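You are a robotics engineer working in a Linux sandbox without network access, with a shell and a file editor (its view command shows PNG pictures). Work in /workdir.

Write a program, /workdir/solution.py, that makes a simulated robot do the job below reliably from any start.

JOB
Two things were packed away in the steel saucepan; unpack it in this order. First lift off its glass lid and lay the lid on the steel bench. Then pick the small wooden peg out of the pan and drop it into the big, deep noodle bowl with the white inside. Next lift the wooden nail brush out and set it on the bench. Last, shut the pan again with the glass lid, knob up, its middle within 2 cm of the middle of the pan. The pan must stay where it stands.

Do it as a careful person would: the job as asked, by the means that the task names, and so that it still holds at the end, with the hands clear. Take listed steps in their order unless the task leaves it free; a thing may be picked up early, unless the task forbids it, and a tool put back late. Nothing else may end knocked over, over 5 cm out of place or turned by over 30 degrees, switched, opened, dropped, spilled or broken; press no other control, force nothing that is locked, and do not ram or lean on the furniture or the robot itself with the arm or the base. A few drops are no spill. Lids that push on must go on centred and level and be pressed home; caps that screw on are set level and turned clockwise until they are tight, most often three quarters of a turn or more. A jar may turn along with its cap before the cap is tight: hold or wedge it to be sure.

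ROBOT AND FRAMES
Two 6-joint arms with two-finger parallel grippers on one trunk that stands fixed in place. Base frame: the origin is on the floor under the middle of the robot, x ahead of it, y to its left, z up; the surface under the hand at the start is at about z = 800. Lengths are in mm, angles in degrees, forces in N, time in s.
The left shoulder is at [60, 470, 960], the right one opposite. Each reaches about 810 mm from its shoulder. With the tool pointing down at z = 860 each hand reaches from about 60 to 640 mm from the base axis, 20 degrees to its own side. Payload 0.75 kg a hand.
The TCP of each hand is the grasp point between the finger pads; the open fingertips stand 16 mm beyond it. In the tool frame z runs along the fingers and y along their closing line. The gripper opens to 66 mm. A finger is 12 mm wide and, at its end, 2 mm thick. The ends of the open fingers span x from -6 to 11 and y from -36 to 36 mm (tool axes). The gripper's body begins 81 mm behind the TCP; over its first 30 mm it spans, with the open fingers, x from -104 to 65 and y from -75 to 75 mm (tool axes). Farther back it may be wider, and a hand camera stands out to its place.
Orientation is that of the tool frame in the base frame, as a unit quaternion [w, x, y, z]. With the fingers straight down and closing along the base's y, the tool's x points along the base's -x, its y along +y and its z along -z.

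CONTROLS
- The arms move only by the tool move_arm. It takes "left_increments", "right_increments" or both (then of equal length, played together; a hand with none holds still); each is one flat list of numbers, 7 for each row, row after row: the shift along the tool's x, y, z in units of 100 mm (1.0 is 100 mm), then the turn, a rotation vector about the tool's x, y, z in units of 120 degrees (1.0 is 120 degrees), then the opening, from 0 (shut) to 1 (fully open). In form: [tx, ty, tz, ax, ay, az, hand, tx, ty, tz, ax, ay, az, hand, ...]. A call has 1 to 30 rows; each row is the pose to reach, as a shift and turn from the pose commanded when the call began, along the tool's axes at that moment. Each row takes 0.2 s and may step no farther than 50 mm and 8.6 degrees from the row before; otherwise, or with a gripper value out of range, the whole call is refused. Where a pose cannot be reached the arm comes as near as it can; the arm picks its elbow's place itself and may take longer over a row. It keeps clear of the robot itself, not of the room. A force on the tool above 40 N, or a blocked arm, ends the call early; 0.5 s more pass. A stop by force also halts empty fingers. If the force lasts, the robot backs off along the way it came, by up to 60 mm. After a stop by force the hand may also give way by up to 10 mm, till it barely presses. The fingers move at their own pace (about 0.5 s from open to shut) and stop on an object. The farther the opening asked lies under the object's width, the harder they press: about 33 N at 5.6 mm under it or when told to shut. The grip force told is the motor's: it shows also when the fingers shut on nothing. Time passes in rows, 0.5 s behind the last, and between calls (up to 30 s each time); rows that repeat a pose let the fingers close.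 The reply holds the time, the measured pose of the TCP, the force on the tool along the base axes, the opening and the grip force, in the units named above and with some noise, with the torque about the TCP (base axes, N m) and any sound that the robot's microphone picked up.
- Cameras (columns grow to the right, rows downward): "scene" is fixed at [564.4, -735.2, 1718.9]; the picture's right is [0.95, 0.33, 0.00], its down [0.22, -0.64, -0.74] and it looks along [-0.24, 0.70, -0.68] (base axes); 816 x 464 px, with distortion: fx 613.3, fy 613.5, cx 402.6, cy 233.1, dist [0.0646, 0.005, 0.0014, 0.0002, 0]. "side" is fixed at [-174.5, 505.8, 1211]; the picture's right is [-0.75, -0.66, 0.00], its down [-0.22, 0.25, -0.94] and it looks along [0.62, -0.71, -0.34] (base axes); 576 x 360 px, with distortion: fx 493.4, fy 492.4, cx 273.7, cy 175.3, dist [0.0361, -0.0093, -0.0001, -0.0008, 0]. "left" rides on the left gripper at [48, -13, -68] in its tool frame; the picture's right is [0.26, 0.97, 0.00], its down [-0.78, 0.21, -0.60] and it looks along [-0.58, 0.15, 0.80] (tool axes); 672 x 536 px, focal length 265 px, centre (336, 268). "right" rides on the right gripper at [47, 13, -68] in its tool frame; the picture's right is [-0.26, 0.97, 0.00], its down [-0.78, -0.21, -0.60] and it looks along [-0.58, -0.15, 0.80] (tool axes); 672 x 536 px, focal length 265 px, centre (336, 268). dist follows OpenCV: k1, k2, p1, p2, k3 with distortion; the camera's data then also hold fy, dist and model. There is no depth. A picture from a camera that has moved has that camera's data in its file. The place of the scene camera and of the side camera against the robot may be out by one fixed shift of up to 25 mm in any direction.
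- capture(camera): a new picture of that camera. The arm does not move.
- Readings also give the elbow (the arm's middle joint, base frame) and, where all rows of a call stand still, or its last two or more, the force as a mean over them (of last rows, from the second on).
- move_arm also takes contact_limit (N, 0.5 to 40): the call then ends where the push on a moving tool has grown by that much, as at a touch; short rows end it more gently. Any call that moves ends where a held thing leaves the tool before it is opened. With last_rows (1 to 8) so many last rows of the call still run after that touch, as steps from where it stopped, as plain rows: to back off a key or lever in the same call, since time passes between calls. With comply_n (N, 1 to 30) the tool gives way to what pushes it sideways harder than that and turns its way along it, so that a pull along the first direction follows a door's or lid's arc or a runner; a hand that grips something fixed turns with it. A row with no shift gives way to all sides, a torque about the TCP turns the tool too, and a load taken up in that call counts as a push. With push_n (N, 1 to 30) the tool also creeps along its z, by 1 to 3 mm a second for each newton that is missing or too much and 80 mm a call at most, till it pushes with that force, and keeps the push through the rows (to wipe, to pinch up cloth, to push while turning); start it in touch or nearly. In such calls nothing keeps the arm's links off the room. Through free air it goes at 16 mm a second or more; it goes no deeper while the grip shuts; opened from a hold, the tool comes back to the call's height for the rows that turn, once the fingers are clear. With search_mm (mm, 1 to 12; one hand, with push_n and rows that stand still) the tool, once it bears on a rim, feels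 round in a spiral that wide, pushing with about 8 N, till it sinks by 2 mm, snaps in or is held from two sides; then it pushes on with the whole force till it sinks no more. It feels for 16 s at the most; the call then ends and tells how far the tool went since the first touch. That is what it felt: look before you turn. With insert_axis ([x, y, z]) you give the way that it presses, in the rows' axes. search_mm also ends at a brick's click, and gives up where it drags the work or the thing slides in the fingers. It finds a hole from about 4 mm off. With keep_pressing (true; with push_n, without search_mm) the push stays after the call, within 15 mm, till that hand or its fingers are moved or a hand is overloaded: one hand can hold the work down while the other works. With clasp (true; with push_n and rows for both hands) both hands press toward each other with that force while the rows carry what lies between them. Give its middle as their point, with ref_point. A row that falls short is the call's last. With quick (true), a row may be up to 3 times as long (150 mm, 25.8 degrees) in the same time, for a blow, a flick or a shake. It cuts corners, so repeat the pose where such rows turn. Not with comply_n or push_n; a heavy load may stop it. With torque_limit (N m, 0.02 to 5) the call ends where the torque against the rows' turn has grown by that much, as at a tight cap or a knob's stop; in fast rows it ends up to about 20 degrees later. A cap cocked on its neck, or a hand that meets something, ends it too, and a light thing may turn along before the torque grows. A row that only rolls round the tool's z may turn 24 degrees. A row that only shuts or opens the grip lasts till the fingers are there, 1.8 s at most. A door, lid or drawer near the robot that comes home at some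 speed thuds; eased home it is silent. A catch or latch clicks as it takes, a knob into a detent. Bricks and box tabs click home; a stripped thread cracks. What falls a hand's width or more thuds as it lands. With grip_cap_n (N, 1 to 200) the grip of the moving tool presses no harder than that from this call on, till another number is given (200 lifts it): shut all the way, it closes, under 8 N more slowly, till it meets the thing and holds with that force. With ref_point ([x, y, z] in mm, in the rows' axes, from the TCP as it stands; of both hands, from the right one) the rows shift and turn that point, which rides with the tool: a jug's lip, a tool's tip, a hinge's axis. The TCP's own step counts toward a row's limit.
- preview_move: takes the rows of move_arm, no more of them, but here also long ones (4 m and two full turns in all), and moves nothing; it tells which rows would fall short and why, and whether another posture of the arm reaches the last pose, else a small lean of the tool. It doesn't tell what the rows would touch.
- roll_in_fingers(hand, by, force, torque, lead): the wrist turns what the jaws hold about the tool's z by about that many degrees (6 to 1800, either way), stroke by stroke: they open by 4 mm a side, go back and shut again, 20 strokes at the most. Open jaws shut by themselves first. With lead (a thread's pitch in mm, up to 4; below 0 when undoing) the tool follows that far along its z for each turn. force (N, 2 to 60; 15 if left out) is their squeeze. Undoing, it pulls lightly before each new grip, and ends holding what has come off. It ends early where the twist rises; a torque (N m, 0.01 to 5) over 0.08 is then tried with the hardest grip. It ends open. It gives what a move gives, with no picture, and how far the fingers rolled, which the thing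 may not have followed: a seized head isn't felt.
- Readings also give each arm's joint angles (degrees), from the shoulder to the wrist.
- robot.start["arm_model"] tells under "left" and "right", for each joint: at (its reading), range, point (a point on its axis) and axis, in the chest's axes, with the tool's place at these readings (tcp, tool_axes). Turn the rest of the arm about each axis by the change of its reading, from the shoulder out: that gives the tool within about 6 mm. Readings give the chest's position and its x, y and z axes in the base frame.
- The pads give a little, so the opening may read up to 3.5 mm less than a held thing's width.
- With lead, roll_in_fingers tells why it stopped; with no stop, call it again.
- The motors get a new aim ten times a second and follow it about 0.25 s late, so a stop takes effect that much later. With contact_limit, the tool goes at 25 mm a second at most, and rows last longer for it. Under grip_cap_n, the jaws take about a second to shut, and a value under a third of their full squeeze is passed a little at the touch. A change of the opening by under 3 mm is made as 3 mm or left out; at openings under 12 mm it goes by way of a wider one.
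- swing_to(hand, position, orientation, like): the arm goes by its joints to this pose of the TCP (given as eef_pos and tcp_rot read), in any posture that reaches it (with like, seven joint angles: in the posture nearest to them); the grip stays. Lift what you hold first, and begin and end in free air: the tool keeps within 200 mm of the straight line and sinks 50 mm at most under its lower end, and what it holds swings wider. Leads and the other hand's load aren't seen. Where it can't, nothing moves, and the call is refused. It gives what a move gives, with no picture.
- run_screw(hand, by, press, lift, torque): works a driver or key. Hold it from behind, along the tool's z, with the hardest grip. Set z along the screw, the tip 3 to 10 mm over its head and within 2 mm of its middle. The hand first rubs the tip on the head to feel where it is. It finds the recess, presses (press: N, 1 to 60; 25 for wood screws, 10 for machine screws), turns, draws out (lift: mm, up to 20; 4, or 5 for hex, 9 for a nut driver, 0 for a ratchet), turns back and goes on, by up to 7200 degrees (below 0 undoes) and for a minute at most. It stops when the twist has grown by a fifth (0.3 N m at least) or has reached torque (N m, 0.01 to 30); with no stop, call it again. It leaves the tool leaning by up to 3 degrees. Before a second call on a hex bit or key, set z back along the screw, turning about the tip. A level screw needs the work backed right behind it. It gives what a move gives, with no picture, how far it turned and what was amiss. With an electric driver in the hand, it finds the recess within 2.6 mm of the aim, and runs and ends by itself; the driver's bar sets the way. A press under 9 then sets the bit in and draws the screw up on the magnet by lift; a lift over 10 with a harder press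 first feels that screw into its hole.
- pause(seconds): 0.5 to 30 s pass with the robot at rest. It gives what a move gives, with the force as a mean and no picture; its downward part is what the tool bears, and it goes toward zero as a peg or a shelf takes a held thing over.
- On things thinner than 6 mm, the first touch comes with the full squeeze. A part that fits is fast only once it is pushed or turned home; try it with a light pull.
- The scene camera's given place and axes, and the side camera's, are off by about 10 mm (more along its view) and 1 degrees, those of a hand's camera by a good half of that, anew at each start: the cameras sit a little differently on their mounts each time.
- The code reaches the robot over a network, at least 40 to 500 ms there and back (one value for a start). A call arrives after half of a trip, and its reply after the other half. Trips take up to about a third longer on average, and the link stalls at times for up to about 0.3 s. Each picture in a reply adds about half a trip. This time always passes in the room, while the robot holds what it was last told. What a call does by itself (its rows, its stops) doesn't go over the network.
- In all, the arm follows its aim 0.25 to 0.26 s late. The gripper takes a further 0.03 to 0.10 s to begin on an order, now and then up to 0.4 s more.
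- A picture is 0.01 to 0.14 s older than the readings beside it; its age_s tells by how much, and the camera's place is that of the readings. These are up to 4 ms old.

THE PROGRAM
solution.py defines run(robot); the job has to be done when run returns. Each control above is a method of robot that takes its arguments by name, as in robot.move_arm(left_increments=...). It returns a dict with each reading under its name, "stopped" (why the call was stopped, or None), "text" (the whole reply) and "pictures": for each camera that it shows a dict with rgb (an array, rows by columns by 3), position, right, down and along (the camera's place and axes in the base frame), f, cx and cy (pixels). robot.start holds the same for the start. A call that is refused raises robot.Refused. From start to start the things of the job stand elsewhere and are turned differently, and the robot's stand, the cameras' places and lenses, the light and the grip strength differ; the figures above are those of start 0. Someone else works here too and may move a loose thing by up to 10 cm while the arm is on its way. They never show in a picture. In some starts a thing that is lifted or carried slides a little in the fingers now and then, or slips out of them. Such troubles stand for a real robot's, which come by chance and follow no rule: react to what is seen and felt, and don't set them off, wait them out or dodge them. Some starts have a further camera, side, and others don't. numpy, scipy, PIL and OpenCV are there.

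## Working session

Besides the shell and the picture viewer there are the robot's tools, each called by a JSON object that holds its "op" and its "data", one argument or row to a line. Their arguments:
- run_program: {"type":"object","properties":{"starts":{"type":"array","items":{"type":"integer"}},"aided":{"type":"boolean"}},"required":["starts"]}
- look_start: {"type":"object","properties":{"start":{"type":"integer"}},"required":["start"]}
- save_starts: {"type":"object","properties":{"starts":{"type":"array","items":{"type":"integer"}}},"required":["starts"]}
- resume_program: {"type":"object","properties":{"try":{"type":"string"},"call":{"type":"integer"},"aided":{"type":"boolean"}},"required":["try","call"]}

Start 0 reads:
time: 0.0
left_eef_pos: [279.6, 218.0, 1125.1]
left_tcp_rot: [-0.003, 0.0, 1.0, 0.003]
left_ft_force: [-0.2, 0.3, -0.8]
left_wrist_torque: [0.06, 0.02, 0.02]
left_finger_gap: 66.0
left_grip_force: 0.1
left_joint angles: [48.9, -3.2, 0.0, 81.3, 0.1, 102.5, 48.9]
left_elbow: [88.1, 438.0, 1263.1]
right_eef_pos: [286.4, -46.5, 1069.7]
right_tcp_rot: [-0.003, 0.0, 1.0, -0.007]
right_ft_force: [-0.2, -0.9, -0.4]
right_wrist_torque: [0.03, -0.02, -0.02]
right_finger_gap: 66.0
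right_grip_force: 0.0
right_joint angles: [61.9, 27.6, 0.0, 48.6, 0.0, 104.6, 61.9]
right_elbow: [149.9, -301.1, 1198.0]
chest position: [0.1, 0.2, 959.9]
chest axes: [[1.0, 0.0, 0.0], [0.0, 1.0, 0.0], [0.0, 0.0, 1.0]]
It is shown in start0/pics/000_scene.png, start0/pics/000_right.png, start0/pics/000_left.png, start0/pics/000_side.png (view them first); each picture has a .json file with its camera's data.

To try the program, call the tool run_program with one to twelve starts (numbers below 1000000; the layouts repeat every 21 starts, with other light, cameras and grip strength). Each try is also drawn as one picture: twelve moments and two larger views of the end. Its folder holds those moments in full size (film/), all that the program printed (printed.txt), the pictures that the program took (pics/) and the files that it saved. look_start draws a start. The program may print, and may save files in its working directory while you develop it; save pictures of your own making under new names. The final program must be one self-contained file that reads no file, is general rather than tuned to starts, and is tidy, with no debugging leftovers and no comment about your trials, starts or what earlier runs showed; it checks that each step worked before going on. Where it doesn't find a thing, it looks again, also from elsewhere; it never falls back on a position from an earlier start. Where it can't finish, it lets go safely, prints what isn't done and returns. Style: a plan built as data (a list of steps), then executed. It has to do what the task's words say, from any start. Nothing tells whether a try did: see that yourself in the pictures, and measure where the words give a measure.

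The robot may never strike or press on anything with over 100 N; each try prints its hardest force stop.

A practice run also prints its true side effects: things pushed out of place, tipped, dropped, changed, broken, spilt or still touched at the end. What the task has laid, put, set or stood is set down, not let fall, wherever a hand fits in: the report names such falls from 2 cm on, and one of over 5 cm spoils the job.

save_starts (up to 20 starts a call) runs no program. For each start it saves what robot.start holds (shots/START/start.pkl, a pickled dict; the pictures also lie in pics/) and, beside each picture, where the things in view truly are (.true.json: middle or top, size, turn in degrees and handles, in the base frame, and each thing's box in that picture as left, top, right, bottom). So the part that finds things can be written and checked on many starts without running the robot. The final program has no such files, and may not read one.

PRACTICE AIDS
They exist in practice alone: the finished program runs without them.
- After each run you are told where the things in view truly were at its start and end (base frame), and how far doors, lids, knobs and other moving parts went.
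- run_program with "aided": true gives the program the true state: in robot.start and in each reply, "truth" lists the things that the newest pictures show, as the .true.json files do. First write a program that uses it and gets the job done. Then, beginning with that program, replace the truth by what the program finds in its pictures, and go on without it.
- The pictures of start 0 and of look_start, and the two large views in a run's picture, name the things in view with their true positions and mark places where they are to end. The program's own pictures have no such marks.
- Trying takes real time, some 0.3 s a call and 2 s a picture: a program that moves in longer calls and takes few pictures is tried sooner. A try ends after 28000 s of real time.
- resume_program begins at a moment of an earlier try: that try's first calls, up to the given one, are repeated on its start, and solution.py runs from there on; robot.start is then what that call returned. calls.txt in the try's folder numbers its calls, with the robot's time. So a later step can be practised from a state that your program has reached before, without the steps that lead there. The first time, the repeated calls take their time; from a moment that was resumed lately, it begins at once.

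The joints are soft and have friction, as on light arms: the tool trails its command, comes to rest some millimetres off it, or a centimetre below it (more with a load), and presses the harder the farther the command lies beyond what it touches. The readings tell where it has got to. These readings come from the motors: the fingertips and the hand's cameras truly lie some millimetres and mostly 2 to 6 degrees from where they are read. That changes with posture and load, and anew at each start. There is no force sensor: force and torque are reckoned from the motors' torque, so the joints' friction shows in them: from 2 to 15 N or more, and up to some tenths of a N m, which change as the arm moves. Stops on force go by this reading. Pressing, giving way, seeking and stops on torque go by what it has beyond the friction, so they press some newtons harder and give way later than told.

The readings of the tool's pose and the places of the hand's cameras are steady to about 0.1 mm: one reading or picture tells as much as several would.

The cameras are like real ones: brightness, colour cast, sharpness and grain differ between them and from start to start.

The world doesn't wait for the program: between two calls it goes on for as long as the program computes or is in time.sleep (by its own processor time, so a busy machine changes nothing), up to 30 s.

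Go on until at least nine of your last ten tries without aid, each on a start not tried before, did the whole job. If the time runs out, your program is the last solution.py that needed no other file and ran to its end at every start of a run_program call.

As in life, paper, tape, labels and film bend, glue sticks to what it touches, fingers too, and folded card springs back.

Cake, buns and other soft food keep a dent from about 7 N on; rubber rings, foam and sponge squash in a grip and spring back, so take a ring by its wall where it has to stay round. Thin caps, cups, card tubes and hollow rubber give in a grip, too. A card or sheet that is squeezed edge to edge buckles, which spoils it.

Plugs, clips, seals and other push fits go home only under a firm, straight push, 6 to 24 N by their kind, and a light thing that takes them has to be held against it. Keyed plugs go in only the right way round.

```bash
cd /workdir; ls -laR . | head -50; cat start0/pics/*.json; nproc; free -g; python3 -c "import sys, numpy, scipy, cv2, PIL; print(sys.version, numpy.__version__, scipy.__version__, cv2.__version__)"; pip list 2>/dev/null
```

```text
.:
total 16
drwxr-xr-x  4 agent agent 4096 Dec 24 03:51 .
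drwxr-xr-x 22 root  root  4096 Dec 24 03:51 ..
drwxr-xr-x  2 agent agent 4096 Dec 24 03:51 pics
drwxr-xr-x  3 agent agent 4096 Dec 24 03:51 start0

./pics:
total 8
drwxr-xr-x 2 agent agent 4096 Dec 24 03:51 .
drwxr-xr-x 4 agent agent 4096 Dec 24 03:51 ..

./start0:
total 12
drwxr-xr-x 3 agent agent 4096 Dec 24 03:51 .
drwxr-xr-x 4 agent agent 4096 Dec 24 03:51 ..
drwxr-xr-x 2 agent agent 4096 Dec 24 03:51 pics

./start0/pics:
total 1788
drwxr-xr-x 2 agent agent   4096 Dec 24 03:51 .
drwxr-xr-x 3 agent agent   4096 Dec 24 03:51 ..
-rw-r--r-- 1 agent agent    194 Jan  1  1970 000_left.json
-rw-r--r-- 1 agent agent 566205 Jan  1  1970 000_left.png
-rw-r--r-- 1 agent agent    196 Jan  1  1970 000_right.json
-rw-r--r-- 1 agent agent 422147 Jan  1  1970 000_right.png
-rw-r--r-- 1 agent agent    272 Jan  1  1970 000_scene.json
-rw-r--r-- 1 agent agent 537524 Jan  1  1970 000_scene.png
-rw-r--r-- 1 agent agent    278 Jan  1  1970 000_side.json
-rw-r--r-- 1 agent agent 269127 Jan  1  1970 000_side.png
{"position": [232.0, 204.6, 1193.0], "right": [-0.2543, 0.9671, 0.0083], "down": [0.7808, 0.2002, 0.5919], "along": [0.5708, 0.157, -0.806], "f": 264.9, "cx": 336.0, "cy": 268.0, "age_s": 0.113}{"position": [239.1, -32.5, 1138.4], "right": [0.2574, 0.9663, -0.015], "down": [0.7795, -0.1984, 0.5941], "along": [0.571, -0.1646, -0.8042], "f": 264.9, "cx": 336.0, "cy": 268.0, "age_s": 0.098}{"position": [564.4, -735.2, 1718.9], "right": [0.9454, 0.3258, 0.0], "down": [0.2205, -0.6398, -0.7363], "along": [-0.2399, 0.6961, -0.6767], "f": 613.3, "cx": 402.6, "cy": 233.1, "fy": 613.5, "dist": [0.0646, 0.005, 0.0014, 0.0002, 0], "model": "radial", "age_s": 0.115}{"position": [-174.5, 505.8, 1211.0], "right": [-0.7516, -0.6596, 0.0], "down": [-0.2216, 0.2525, -0.9419], "along": [0.6213, -0.7079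, -0.3359], "f": 493.4, "cx": 273.7, "cy": 175.3, "fy": 492.4, "dist": [0.0361, -0.0093, -0.0001, -0.0008, 0], "model": "radial", "age_s": 0.105}2
               total        used        free      shared  buff/cache   available
Mem:               3           0           3           0           0           3
Swap:              0           0           0
3.13.15 (main, Aug  5 2026, 12:25:43) [GCC 15.3.0] 2.3.5 1.16.1 4.12.0
```

View /workdir/start0/pics/000_scene.png

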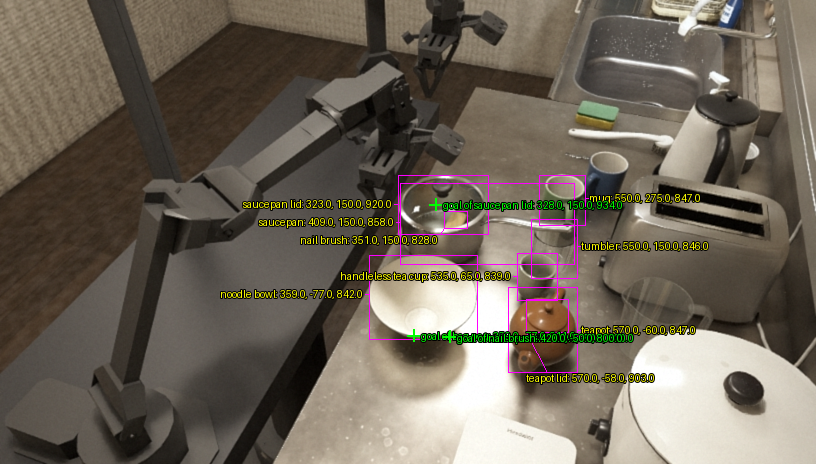

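View /workdir/start0/pics/000_right.png

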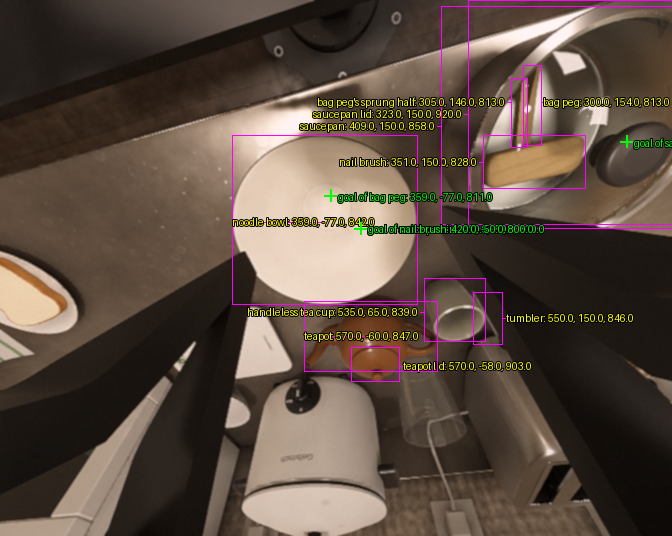

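View /workdir/start0/pics/000_left.png

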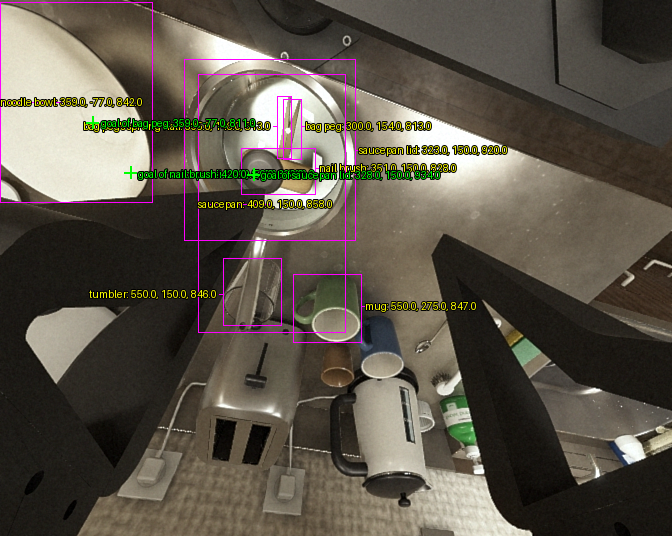

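View /workdir/start0/pics/000_side.png

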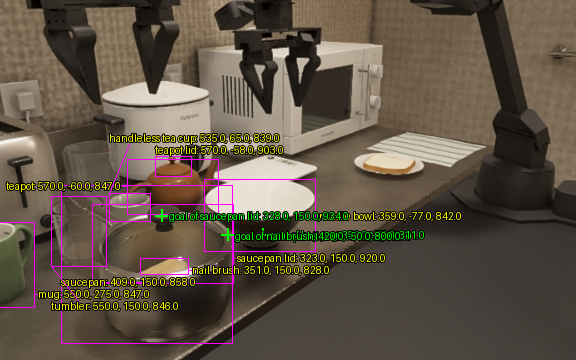

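{"op": "save_starts", "data": {
  "starts": [0,1,2,3,4,5,6,7,8,9,10,11,12,13,14,15,16,17,18,19]
}}

```text
shots/0: start.pkl, pics/000_scene.true.json, pics/000_right.true.json, pics/000_left.true.json, pics/000_side.true.json
shots/1: start.pkl, pics/000_scene.true.json, pics/000_right.true.json, pics/000_left.true.json, pics/000_side.true.json
shots/2: start.pkl, pics/000_scene.true.json, pics/000_right.true.json, pics/000_left.true.json, pics/000_side.true.json
shots/3: start.pkl, pics/000_scene.true.json, pics/000_right.true.json, pics/000_left.true.json, pics/000_side.true.json
shots/4: start.pkl, pics/000_scene.true.json, pics/000_right.true.json, pics/000_left.true.json, pics/000_side.true.json
shots/5: start.pkl, pics/000_scene.true.json, pics/000_right.true.json, pics/000_left.true.json, pics/000_side.true.json
shots/6: start.pkl, pics/000_scene.true.json, pics/000_right.true.json, pics/000_left.true.json, pics/000_side.true.json
shots/7: start.pkl, pics/000_scene.true.json, pics/000_right.true.json, pics/000_left.true.json, pics/000_side.true.json
shots/8: start.pkl, pics/000_scene.true.json, pics/000_right.true.json, pics/000_left.true.json, pics/000_side.true.json
shots/9: start.pkl, pics/000_scene.true.json, pics/000_right.true.json, pics/000_left.true.json, pics/000_side.true.json
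shots/10: start.pkl, pics/000_scene.true.json, pics/000_right.true.json, pics/000_left.true.json, pics/000_side.true.json
shots/11: start.pkl, pics/000_scene.true.json, pics/000_right.true.json, pics/000_left.true.json, pics/000_side.true.json
shots/12: start.pkl, pics/000_scene.true.json, pics/000_right.true.json, pics/000_left.true.json, pics/000_side.true.json
shots/13: start.pkl, pics/000_scene.true.json, pics/000_right.true.json, pics/000_left.true.json, pics/000_side.true.json
shots/14: start.pkl, pics/000_scene.true.json, pics/000_right.true.json, pics/000_left.true.json, pics/000_side.true.json
shots/15: start.pkl, pics/000_scene.true.json, pics/000_right.true.json, pics/000_left.true.json, pics/000_side.true.json
shots/16: start.pkl, pics/000_scene.true.json, pics/000_right.true.json, pics/000_left.true.json, pics/000_side.true.json
shots/17: start.pkl, pics/000_scene.true.json, pics/000_right.true.json, pics/000_left.true.json, pics/000_side.true.json
shots/18: start.pkl, pics/000_scene.true.json, pics/000_right.true.json, pics/000_left.true.json, pics/000_side.true.json
shots/19: start.pkl, pics/000_scene.true.json, pics/000_right.true.json, pics/000_left.true.json, pics/000_side.true.json
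```

```bash
cd /workdir; ls -R shots/0 shots/1; cat shots/0/pics/000_scene.true.json; echo; cat shots/0/pics/000_left.true.json; python3 -c "
import pickle
d=pickle.load(open('shots/0/start.pkl','rb'))
for k,v in d.items():
    if k=='pictures':
        for c,p in v.items(): print(c,{a:(b if a!='rgb' else b.shape) for a,b in p.items()})
    else: print(k,repr(v))
"
```

```text
shots/0:
pics
start.pkl

shots/0/pics:
000_left.json
000_left.png
000_left.true.json
000_right.json
000_right.png
000_right.true.json
000_scene.json
000_scene.png
000_scene.true.json
000_side.json
000_side.png
000_side.true.json

shots/1:
pics
start.pkl

shots/1/pics:
000_left.json
000_left.png
000_left.true.json
000_right.json
000_right.png
000_right.true.json
000_scene.json
000_scene.png
000_scene.true.json
000_side.json
000_side.png
000_side.true.json
{"time_s": 0.0, "things": [{"name": "saucepan lid", "centre": [323.0, 150.0, 920.0], "size": [180.0, 180.0, 58.0], "yaw": 0.0, "tilt": 3, "foot_top_z": [885.0, 954.0], "handles": [[321.0, 150.0, 943.0]], "box": [398, 175, 488, 234]}, {"name": "steel bench", "top": [420.0, -50.0, 800.0], "size": [1560.0, 340.0], "yaw": -90.0}, {"name": "bag peg", "centre": [300.0, 154.0, 813.0], "size": [7.0, 72.0, 10.0], "yaw": -90.0, "tilt": 3, "foot_top_z": [806.0, 820.0]}, {"name": "noodle bowl", "centre": [359.0, -77.0, 842.0], "size": [190.0, 187.0, 85.0], "yaw": 8.0, "tilt": 0, "foot_top_z": [800.0, 885.0], "box": [369, 255, 477, 339]}, {"name": "nail brush", "centre": [351.0, 150.0, 828.0], "size": [95.0, 36.0, 34.0], "yaw": -90.0, "tilt": 3, "foot_top_z": [810.0, 846.0], "box": [444, 211, 467, 228]}, {"name": "saucepan", "centre": [409.0, 150.0, 858.0], "size": [344.0, 178.0, 97.0], "yaw": 0.0, "tilt": 3, "foot_top_z": [799.0, 917.0], "handles": [[516.0,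 150.0, 901.0]], "box": [400, 183, 574, 264]}, {"name": "bag peg's sprung half", "centre": [305.0, 146.0, 813.0], "moves": "turns", "axis": [0.06, 0.0, -1.0], "pivot": [302.0, 150.0, 813.0], "now": -0.0, "shut_open": [0.0, 15.0]}, {"name": "teapot lid", "centre": [570.0, -58.0, 903.0], "size": [69.0, 69.0, 32.0], "yaw": 80.0, "tilt": 0, "foot_top_z": [887.0, 919.0], "handles": [[570.0, -58.0, 916.0]], "box": [526, 299, 568, 332]}, {"name": "handleless tea cup", "centre": [535.0, 65.0, 839.0], "size": [67.0, 65.0, 78.0], "yaw": -90.0, "tilt": 0, "foot_top_z": [800.0, 878.0], "box": [517, 253, 557, 300]}, {"name": "teapot", "centre": [570.0, -60.0, 847.0], "size": [202.0, 112.0, 95.0], "yaw": 80.0, "tilt": 0, "foot_top_z": [800.0, 895.0], "handles": [[587.0, 35.0, 855.0]], "box": [508, 287, 577, 372]}, {"name": "mug", "centre": [550.0, 275.0, 847.0], "size": [116.0, 78.0, 95.0], "yaw": -70.0, "tilt": 0, "foot_top_z": [800.0, 895.0], "handles": [[568.0, 225.0, 855.0]], "box": [539, 175, 585, 225]}, {"name": "tumbler", "centre": [550.0, 150.0, 846.0], "size": [80.0, 78.0, 92.0], "yaw": -90.0, "tilt": 0, "foot_top_z": [800.0, 892.0], "box": [531, 219, 577, 278]}]}
{"time_s": 0.0, "things": [{"name": "saucepan lid", "centre": [323.0, 150.0, 920.0], "size": [180.0, 180.0, 58.0], "yaw": 0.0, "tilt": 3, "foot_top_z": [885.0, 954.0], "handles": [[321.0, 150.0, 943.0]], "box": [184, 59, 355, 240]}, {"name": "steel bench", "top": [420.0, -50.0, 800.0], "size": [1560.0, 340.0], "yaw": -90.0}, {"name": "bag peg", "centre": [300.0, 154.0, 813.0], "size": [7.0, 72.0, 10.0], "yaw": -90.0, "tilt": 3, "foot_top_z": [806.0, 820.0], "box": [283, 99, 301, 159]}, {"name": "noodle bowl", "centre": [359.0, -77.0, 842.0], "size": [190.0, 187.0, 85.0], "yaw": 8.0, "tilt": 0, "foot_top_z": [800.0,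 885.0], "box": [0, 2, 152, 202]}, {"name": "nail brush", "centre": [351.0, 150.0, 828.0], "size": [95.0, 36.0, 34.0], "yaw": -90.0, "tilt": 3, "foot_top_z": [810.0, 846.0], "box": [241, 148, 315, 194]}, {"name": "saucepan", "centre": [409.0, 150.0, 858.0], "size": [344.0, 178.0, 97.0], "yaw": 0.0, "tilt": 3, "foot_top_z": [799.0, 917.0], "handles": [[516.0, 150.0, 901.0]], "box": [198, 74, 345, 332]}, {"name": "bag peg's sprung half", "centre": [305.0, 146.0, 813.0], "moves": "turns", "axis": [0.06, 0.0, -1.0], "pivot": [302.0, 150.0, 813.0], "now": -0.0, "shut_open": [0.0, 15.0], "box": [277, 96, 291, 158]}, {"name": "teapot lid", "centre": [570.0, -58.0, 903.0], "size": [69.0, 69.0, 32.0], "yaw": 80.0, "tilt": 0, "foot_top_z": [887.0, 919.0], "handles": [[570.0, -58.0, 916.0]]}, {"name": "handleless tea cup", "centre": [535.0, 65.0, 839.0], "size": [67.0, 65.0, 78.0], "yaw": -90.0, "tilt": 0, "foot_top_z": [800.0, 878.0]}, {"name": "teapot", "centre": [570.0, -60.0, 847.0], "size": [202.0, 112.0, 95.0], "yaw": 80.0, "tilt": 0, "foot_top_z": [800.0, 895.0], "handles": [[587.0, 35.0, 855.0]]}, {"name": "mug", "centre": [550.0, 275.0, 847.0], "size": [116.0, 78.0, 95.0], "yaw": -70.0, "tilt": 0, "foot_top_z": [800.0, 895.0], "handles": [[568.0, 225.0, 855.0]], "box": [293, 274, 361, 342]}, {"name": "tumbler", "centre": [550.0, 150.0, 846.0], "size": [80.0, 78.0, 92.0], "yaw": -90.0, "tilt": 0, "foot_top_z": [800.0, 892.0], "box": [223, 258, 281, 325]}]}stopped None
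text 'time: 0.0\nleft_eef_pos: [279.6, 218.0, 1125.1]\nleft_tcp_rot: [-0.003, 0.0, 1.0, 0.003]\nleft_ft_force: [-0.2, 0.3, -0.8]\nleft_wrist_torque: [0.06, 0.02, 0.02]\nleft_finger_gap: 66.0\nleft_grip_force: 0.1\nleft_joint angles: [48.9, -3.2, 0.0, 81.3, 0.1, 102.5, 48.9]\nleft_elbow: [88.1, 438.0, 1263.1]\nright_eef_pos: [286.4, -46.5, 1069.7]\nright_tcp_rot: [-0.003, 0.0, 1.0, -0.007]\nright_ft_force: [-0.2, -0.9, -0.4]\nright_wrist_torque: [0.03, -0.02, -0.02]\nright_finger_gap: 66.0\nright_grip_force: 0.0\nright_joint angles: [61.9, 27.6, 0.0, 48.6, 0.0, 104.6, 61.9]\nright_elbow: [149.9, -301.1, 1198.0]\nchest position: [0.1, 0.2, 959.9]\nchest axes: [[1.0, 0.0, 0.0], [0.0, 1.0, 0.0], [0.0, 0.0, 1.0]]'
time 0.0
left_eef_pos [279.6, 218.0, 1125.1]
left_tcp_rot [-0.003, 0.0, 1.0, 0.003]
left_ft_force [-0.2, 0.3, -0.8]
left_wrist_torque [0.06, 0.02, 0.02]
left_finger_gap 66.0
left_grip_force 0.1
left_joint angles [48.9, -3.2, 0.0, 81.3, 0.1, 102.5, 48.9]
left_elbow [88.1, 438.0, 1263.1]
right_eef_pos [286.4, -46.5, 1069.7]
right_tcp_rot [-0.003, 0.0, 1.0, -0.007]
right_ft_force [-0.2, -0.9, -0.4]
right_wrist_torque [0.03, -0.02, -0.02]
right_finger_gap 66.0
right_grip_force 0.0
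right_joint angles [61.9, 27.6, 0.0, 48.6, 0.0, 104.6, 61.9]
right_elbow [149.9, -301.1, 1198.0]
chest position [0.1, 0.2, 959.9]
chest axes [[1.0, 0.0, 0.0], [0.0, 1.0, 0.0], [0.0, 0.0, 1.0]]
scene {'position': array([ 564.4, -735.2, 1718.9]), 'right': array([0.9454, 0.3258, 0.    ]), 'down': array([ 0.2205, -0.6398, -0.7363]), 'along': array([-0.2399,  0.6961, -0.6767]), 'f': 613.3, 'cx': 402.6, 'cy': 233.1, 'fy': 613.5, 'dist': array([0.0646, 0.005 , 0.0014, 0.0002, 0.    ]), 'model': 'radial', 'age_s': 0.115, 'rgb': (464, 816, 3)}
right {'position': array([ 239.1,  -32.5, 1138.4]), 'right': array([ 0.2574,  0.9663, -0.015 ]), 'down': array([ 0.7795, -0.1984,  0.5941]), 'along': array([ 0.571 , -0.1646, -0.8042]), 'f': 264.9, 'cx': 336.0, 'cy': 268.0, 'age_s': 0.098, 'rgb': (536, 672, 3)}
left {'position': array([ 232. ,  204.6, 1193. ]), 'right': array([-0.2543,  0.9671,  0.0083]), 'down': array([0.7808, 0.2002, 0.5919]), 'along': array([ 0.5708,  0.157 , -0.806 ]), 'f': 264.9, 'cx': 336.0, 'cy': 268.0, 'age_s': 0.113, 'rgb': (536, 672, 3)}
side {'position': array([-174.5,  505.8, 1211. ]), 'right': array([-0.7516, -0.6596,  0.    ]), 'down': array([-0.2216,  0.2525, -0.9419]), 'along': array([ 0.6213, -0.7079, -0.3359]), 'f': 493.4, 'cx': 273.7, 'cy': 175.3, 'fy': 492.4, 'dist': array([ 0.0361, -0.0093, -0.0001, -0.0008,  0.    ]), 'model': 'radial', 'age_s': 0.105, 'rgb': (360, 576, 3)}
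arm_model {'left': {'at': [48.9, -3.19, 0.0, 81.26, 0.08, 102.52, 48.86], 'range': [[-175.0, 175.0], [-104.0, 70.0], [0.0, 0.0], [2.0, 178.0], [-175.0, 175.0], [-105.0, 126.0], [-175.0, 175.0]], 'point': [[60.0, 470.0, -48.0], [60.0, 470.0, 0.0], [60.0, 470.0, 0.0], [88.1, 437.8, 302.9], [216.7, 290.3, 344.2], [281.1, 216.6, 364.9], [280.3, 217.3, 260.1]], 'axis': [[0.0, 0.0, -1.0], [0.7535, 0.6574, 0.0], [0.0, 0.0, 0.0], [0.7535, 0.6574, 0.0], [-0.6432, 0.7372, -0.2068], [0.7537, 0.6572, -0.0013], [0.0077, -0.0069, 0.9999]], 'slides': [False, False, False, False, False, False, False], 'tcp': [279.6, 218.0, 165.1], 'tool_axes': [[-1.0, 0.0001, 0.0069], [0.0002, 1.0, 0.0069], [-0.0069, 0.0069, -1.0]]}, 'right': {'at': [61.9, 27.62, 0.0, 48.63, -0.01, 104.59, 61.86], 'range': [[-175.0, 175.0], [-104.0, 70.0], [0.0, 0.0], [2.0, 178.0], [-175.0, 175.0], [-105.0, 126.0], [-175.0, 175.0]], 'point': [[60.0, -470.0, -48.1], [60.0, -470.0, 0.0], [60.0, -470.0, 0.0], [150.4, -300.7, 238.2], [241.9, -129.4, 285.7], [287.6, -43.7, 309.5], [286.9, -45.1, 204.7]], 'axis': [[0.0, 0.0, 1.0], [-0.8822, 0.471, 0.0], [0.0, 0.0, 0.0], [-0.8822, 0.471, 0.0], [0.4575, 0.8569, 0.2376], [-0.8821, 0.471, -0.0003], [-0.0067, -0.0131, -0.9999]], 'slides': [False, False, False, False, False, False, False], 'tcp': [286.3, -46.3, 109.7], 'tool_axes': [[-1.0, 0.0001, 0.0059], [0.0001, 0.9999, -0.0131], [-0.0059, -0.0131, -0.9999]]}}
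```

{"op": "save_starts", "data": {
  "starts": [20,21,22,23,24,25,26,27,28,29,30,31,32,33,34,35,36,37,38,39]
}}

```text
shots/20: start.pkl, pics/000_scene.true.json, pics/000_right.true.json, pics/000_left.true.json, pics/000_side.true.json
shots/21: start.pkl, pics/000_scene.true.json, pics/000_right.true.json, pics/000_left.true.json, pics/000_side.true.json
shots/22: start.pkl, pics/000_scene.true.json, pics/000_right.true.json, pics/000_left.true.json, pics/000_side.true.json
shots/23: start.pkl, pics/000_scene.true.json, pics/000_right.true.json, pics/000_left.true.json, pics/000_side.true.json
shots/24: start.pkl, pics/000_scene.true.json, pics/000_right.true.json, pics/000_left.true.json, pics/000_side.true.json
shots/25: start.pkl, pics/000_scene.true.json, pics/000_right.true.json, pics/000_left.true.json, pics/000_side.true.json
shots/26: start.pkl, pics/000_scene.true.json, pics/000_right.true.json, pics/000_left.true.json, pics/000_side.true.json
shots/27: start.pkl, pics/000_scene.true.json, pics/000_right.true.json, pics/000_left.true.json, pics/000_side.true.json
shots/28: start.pkl, pics/000_scene.true.json, pics/000_right.true.json, pics/000_left.true.json, pics/000_side.true.json
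shots/29: start.pkl, pics/000_scene.true.json, pics/000_right.true.json, pics/000_left.true.json, pics/000_side.true.json
shots/30: start.pkl, pics/000_scene.true.json, pics/000_right.true.json, pics/000_left.true.json, pics/000_side.true.json
shots/31: start.pkl, pics/000_scene.true.json, pics/000_right.true.json, pics/000_left.true.json, pics/000_side.true.json
shots/32: start.pkl, pics/000_scene.true.json, pics/000_right.true.json, pics/000_left.true.json, pics/000_side.true.json
shots/33: start.pkl, pics/000_scene.true.json, pics/000_right.true.json, pics/000_left.true.json, pics/000_side.true.json
shots/34: start.pkl, pics/000_scene.true.json, pics/000_right.true.json, pics/000_left.true.json, pics/000_side.true.json
shots/35: start.pkl, pics/000_scene.true.json, pics/000_right.true.json, pics/000_left.true.json, pics/000_side.true.json
shots/36: start.pkl, pics/000_scene.true.json, pics/000_right.true.json, pics/000_left.true.json, pics/000_side.true.json
shots/37: start.pkl, pics/000_scene.true.json, pics/000_right.true.json, pics/000_left.true.json, pics/000_side.true.json
shots/38: start.pkl, pics/000_scene.true.json, pics/000_right.true.json, pics/000_left.true.json, pics/000_side.true.json
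shots/39: start.pkl, pics/000_scene.true.json, pics/000_right.true.json, pics/000_left.true.json, pics/000_side.true.json
```

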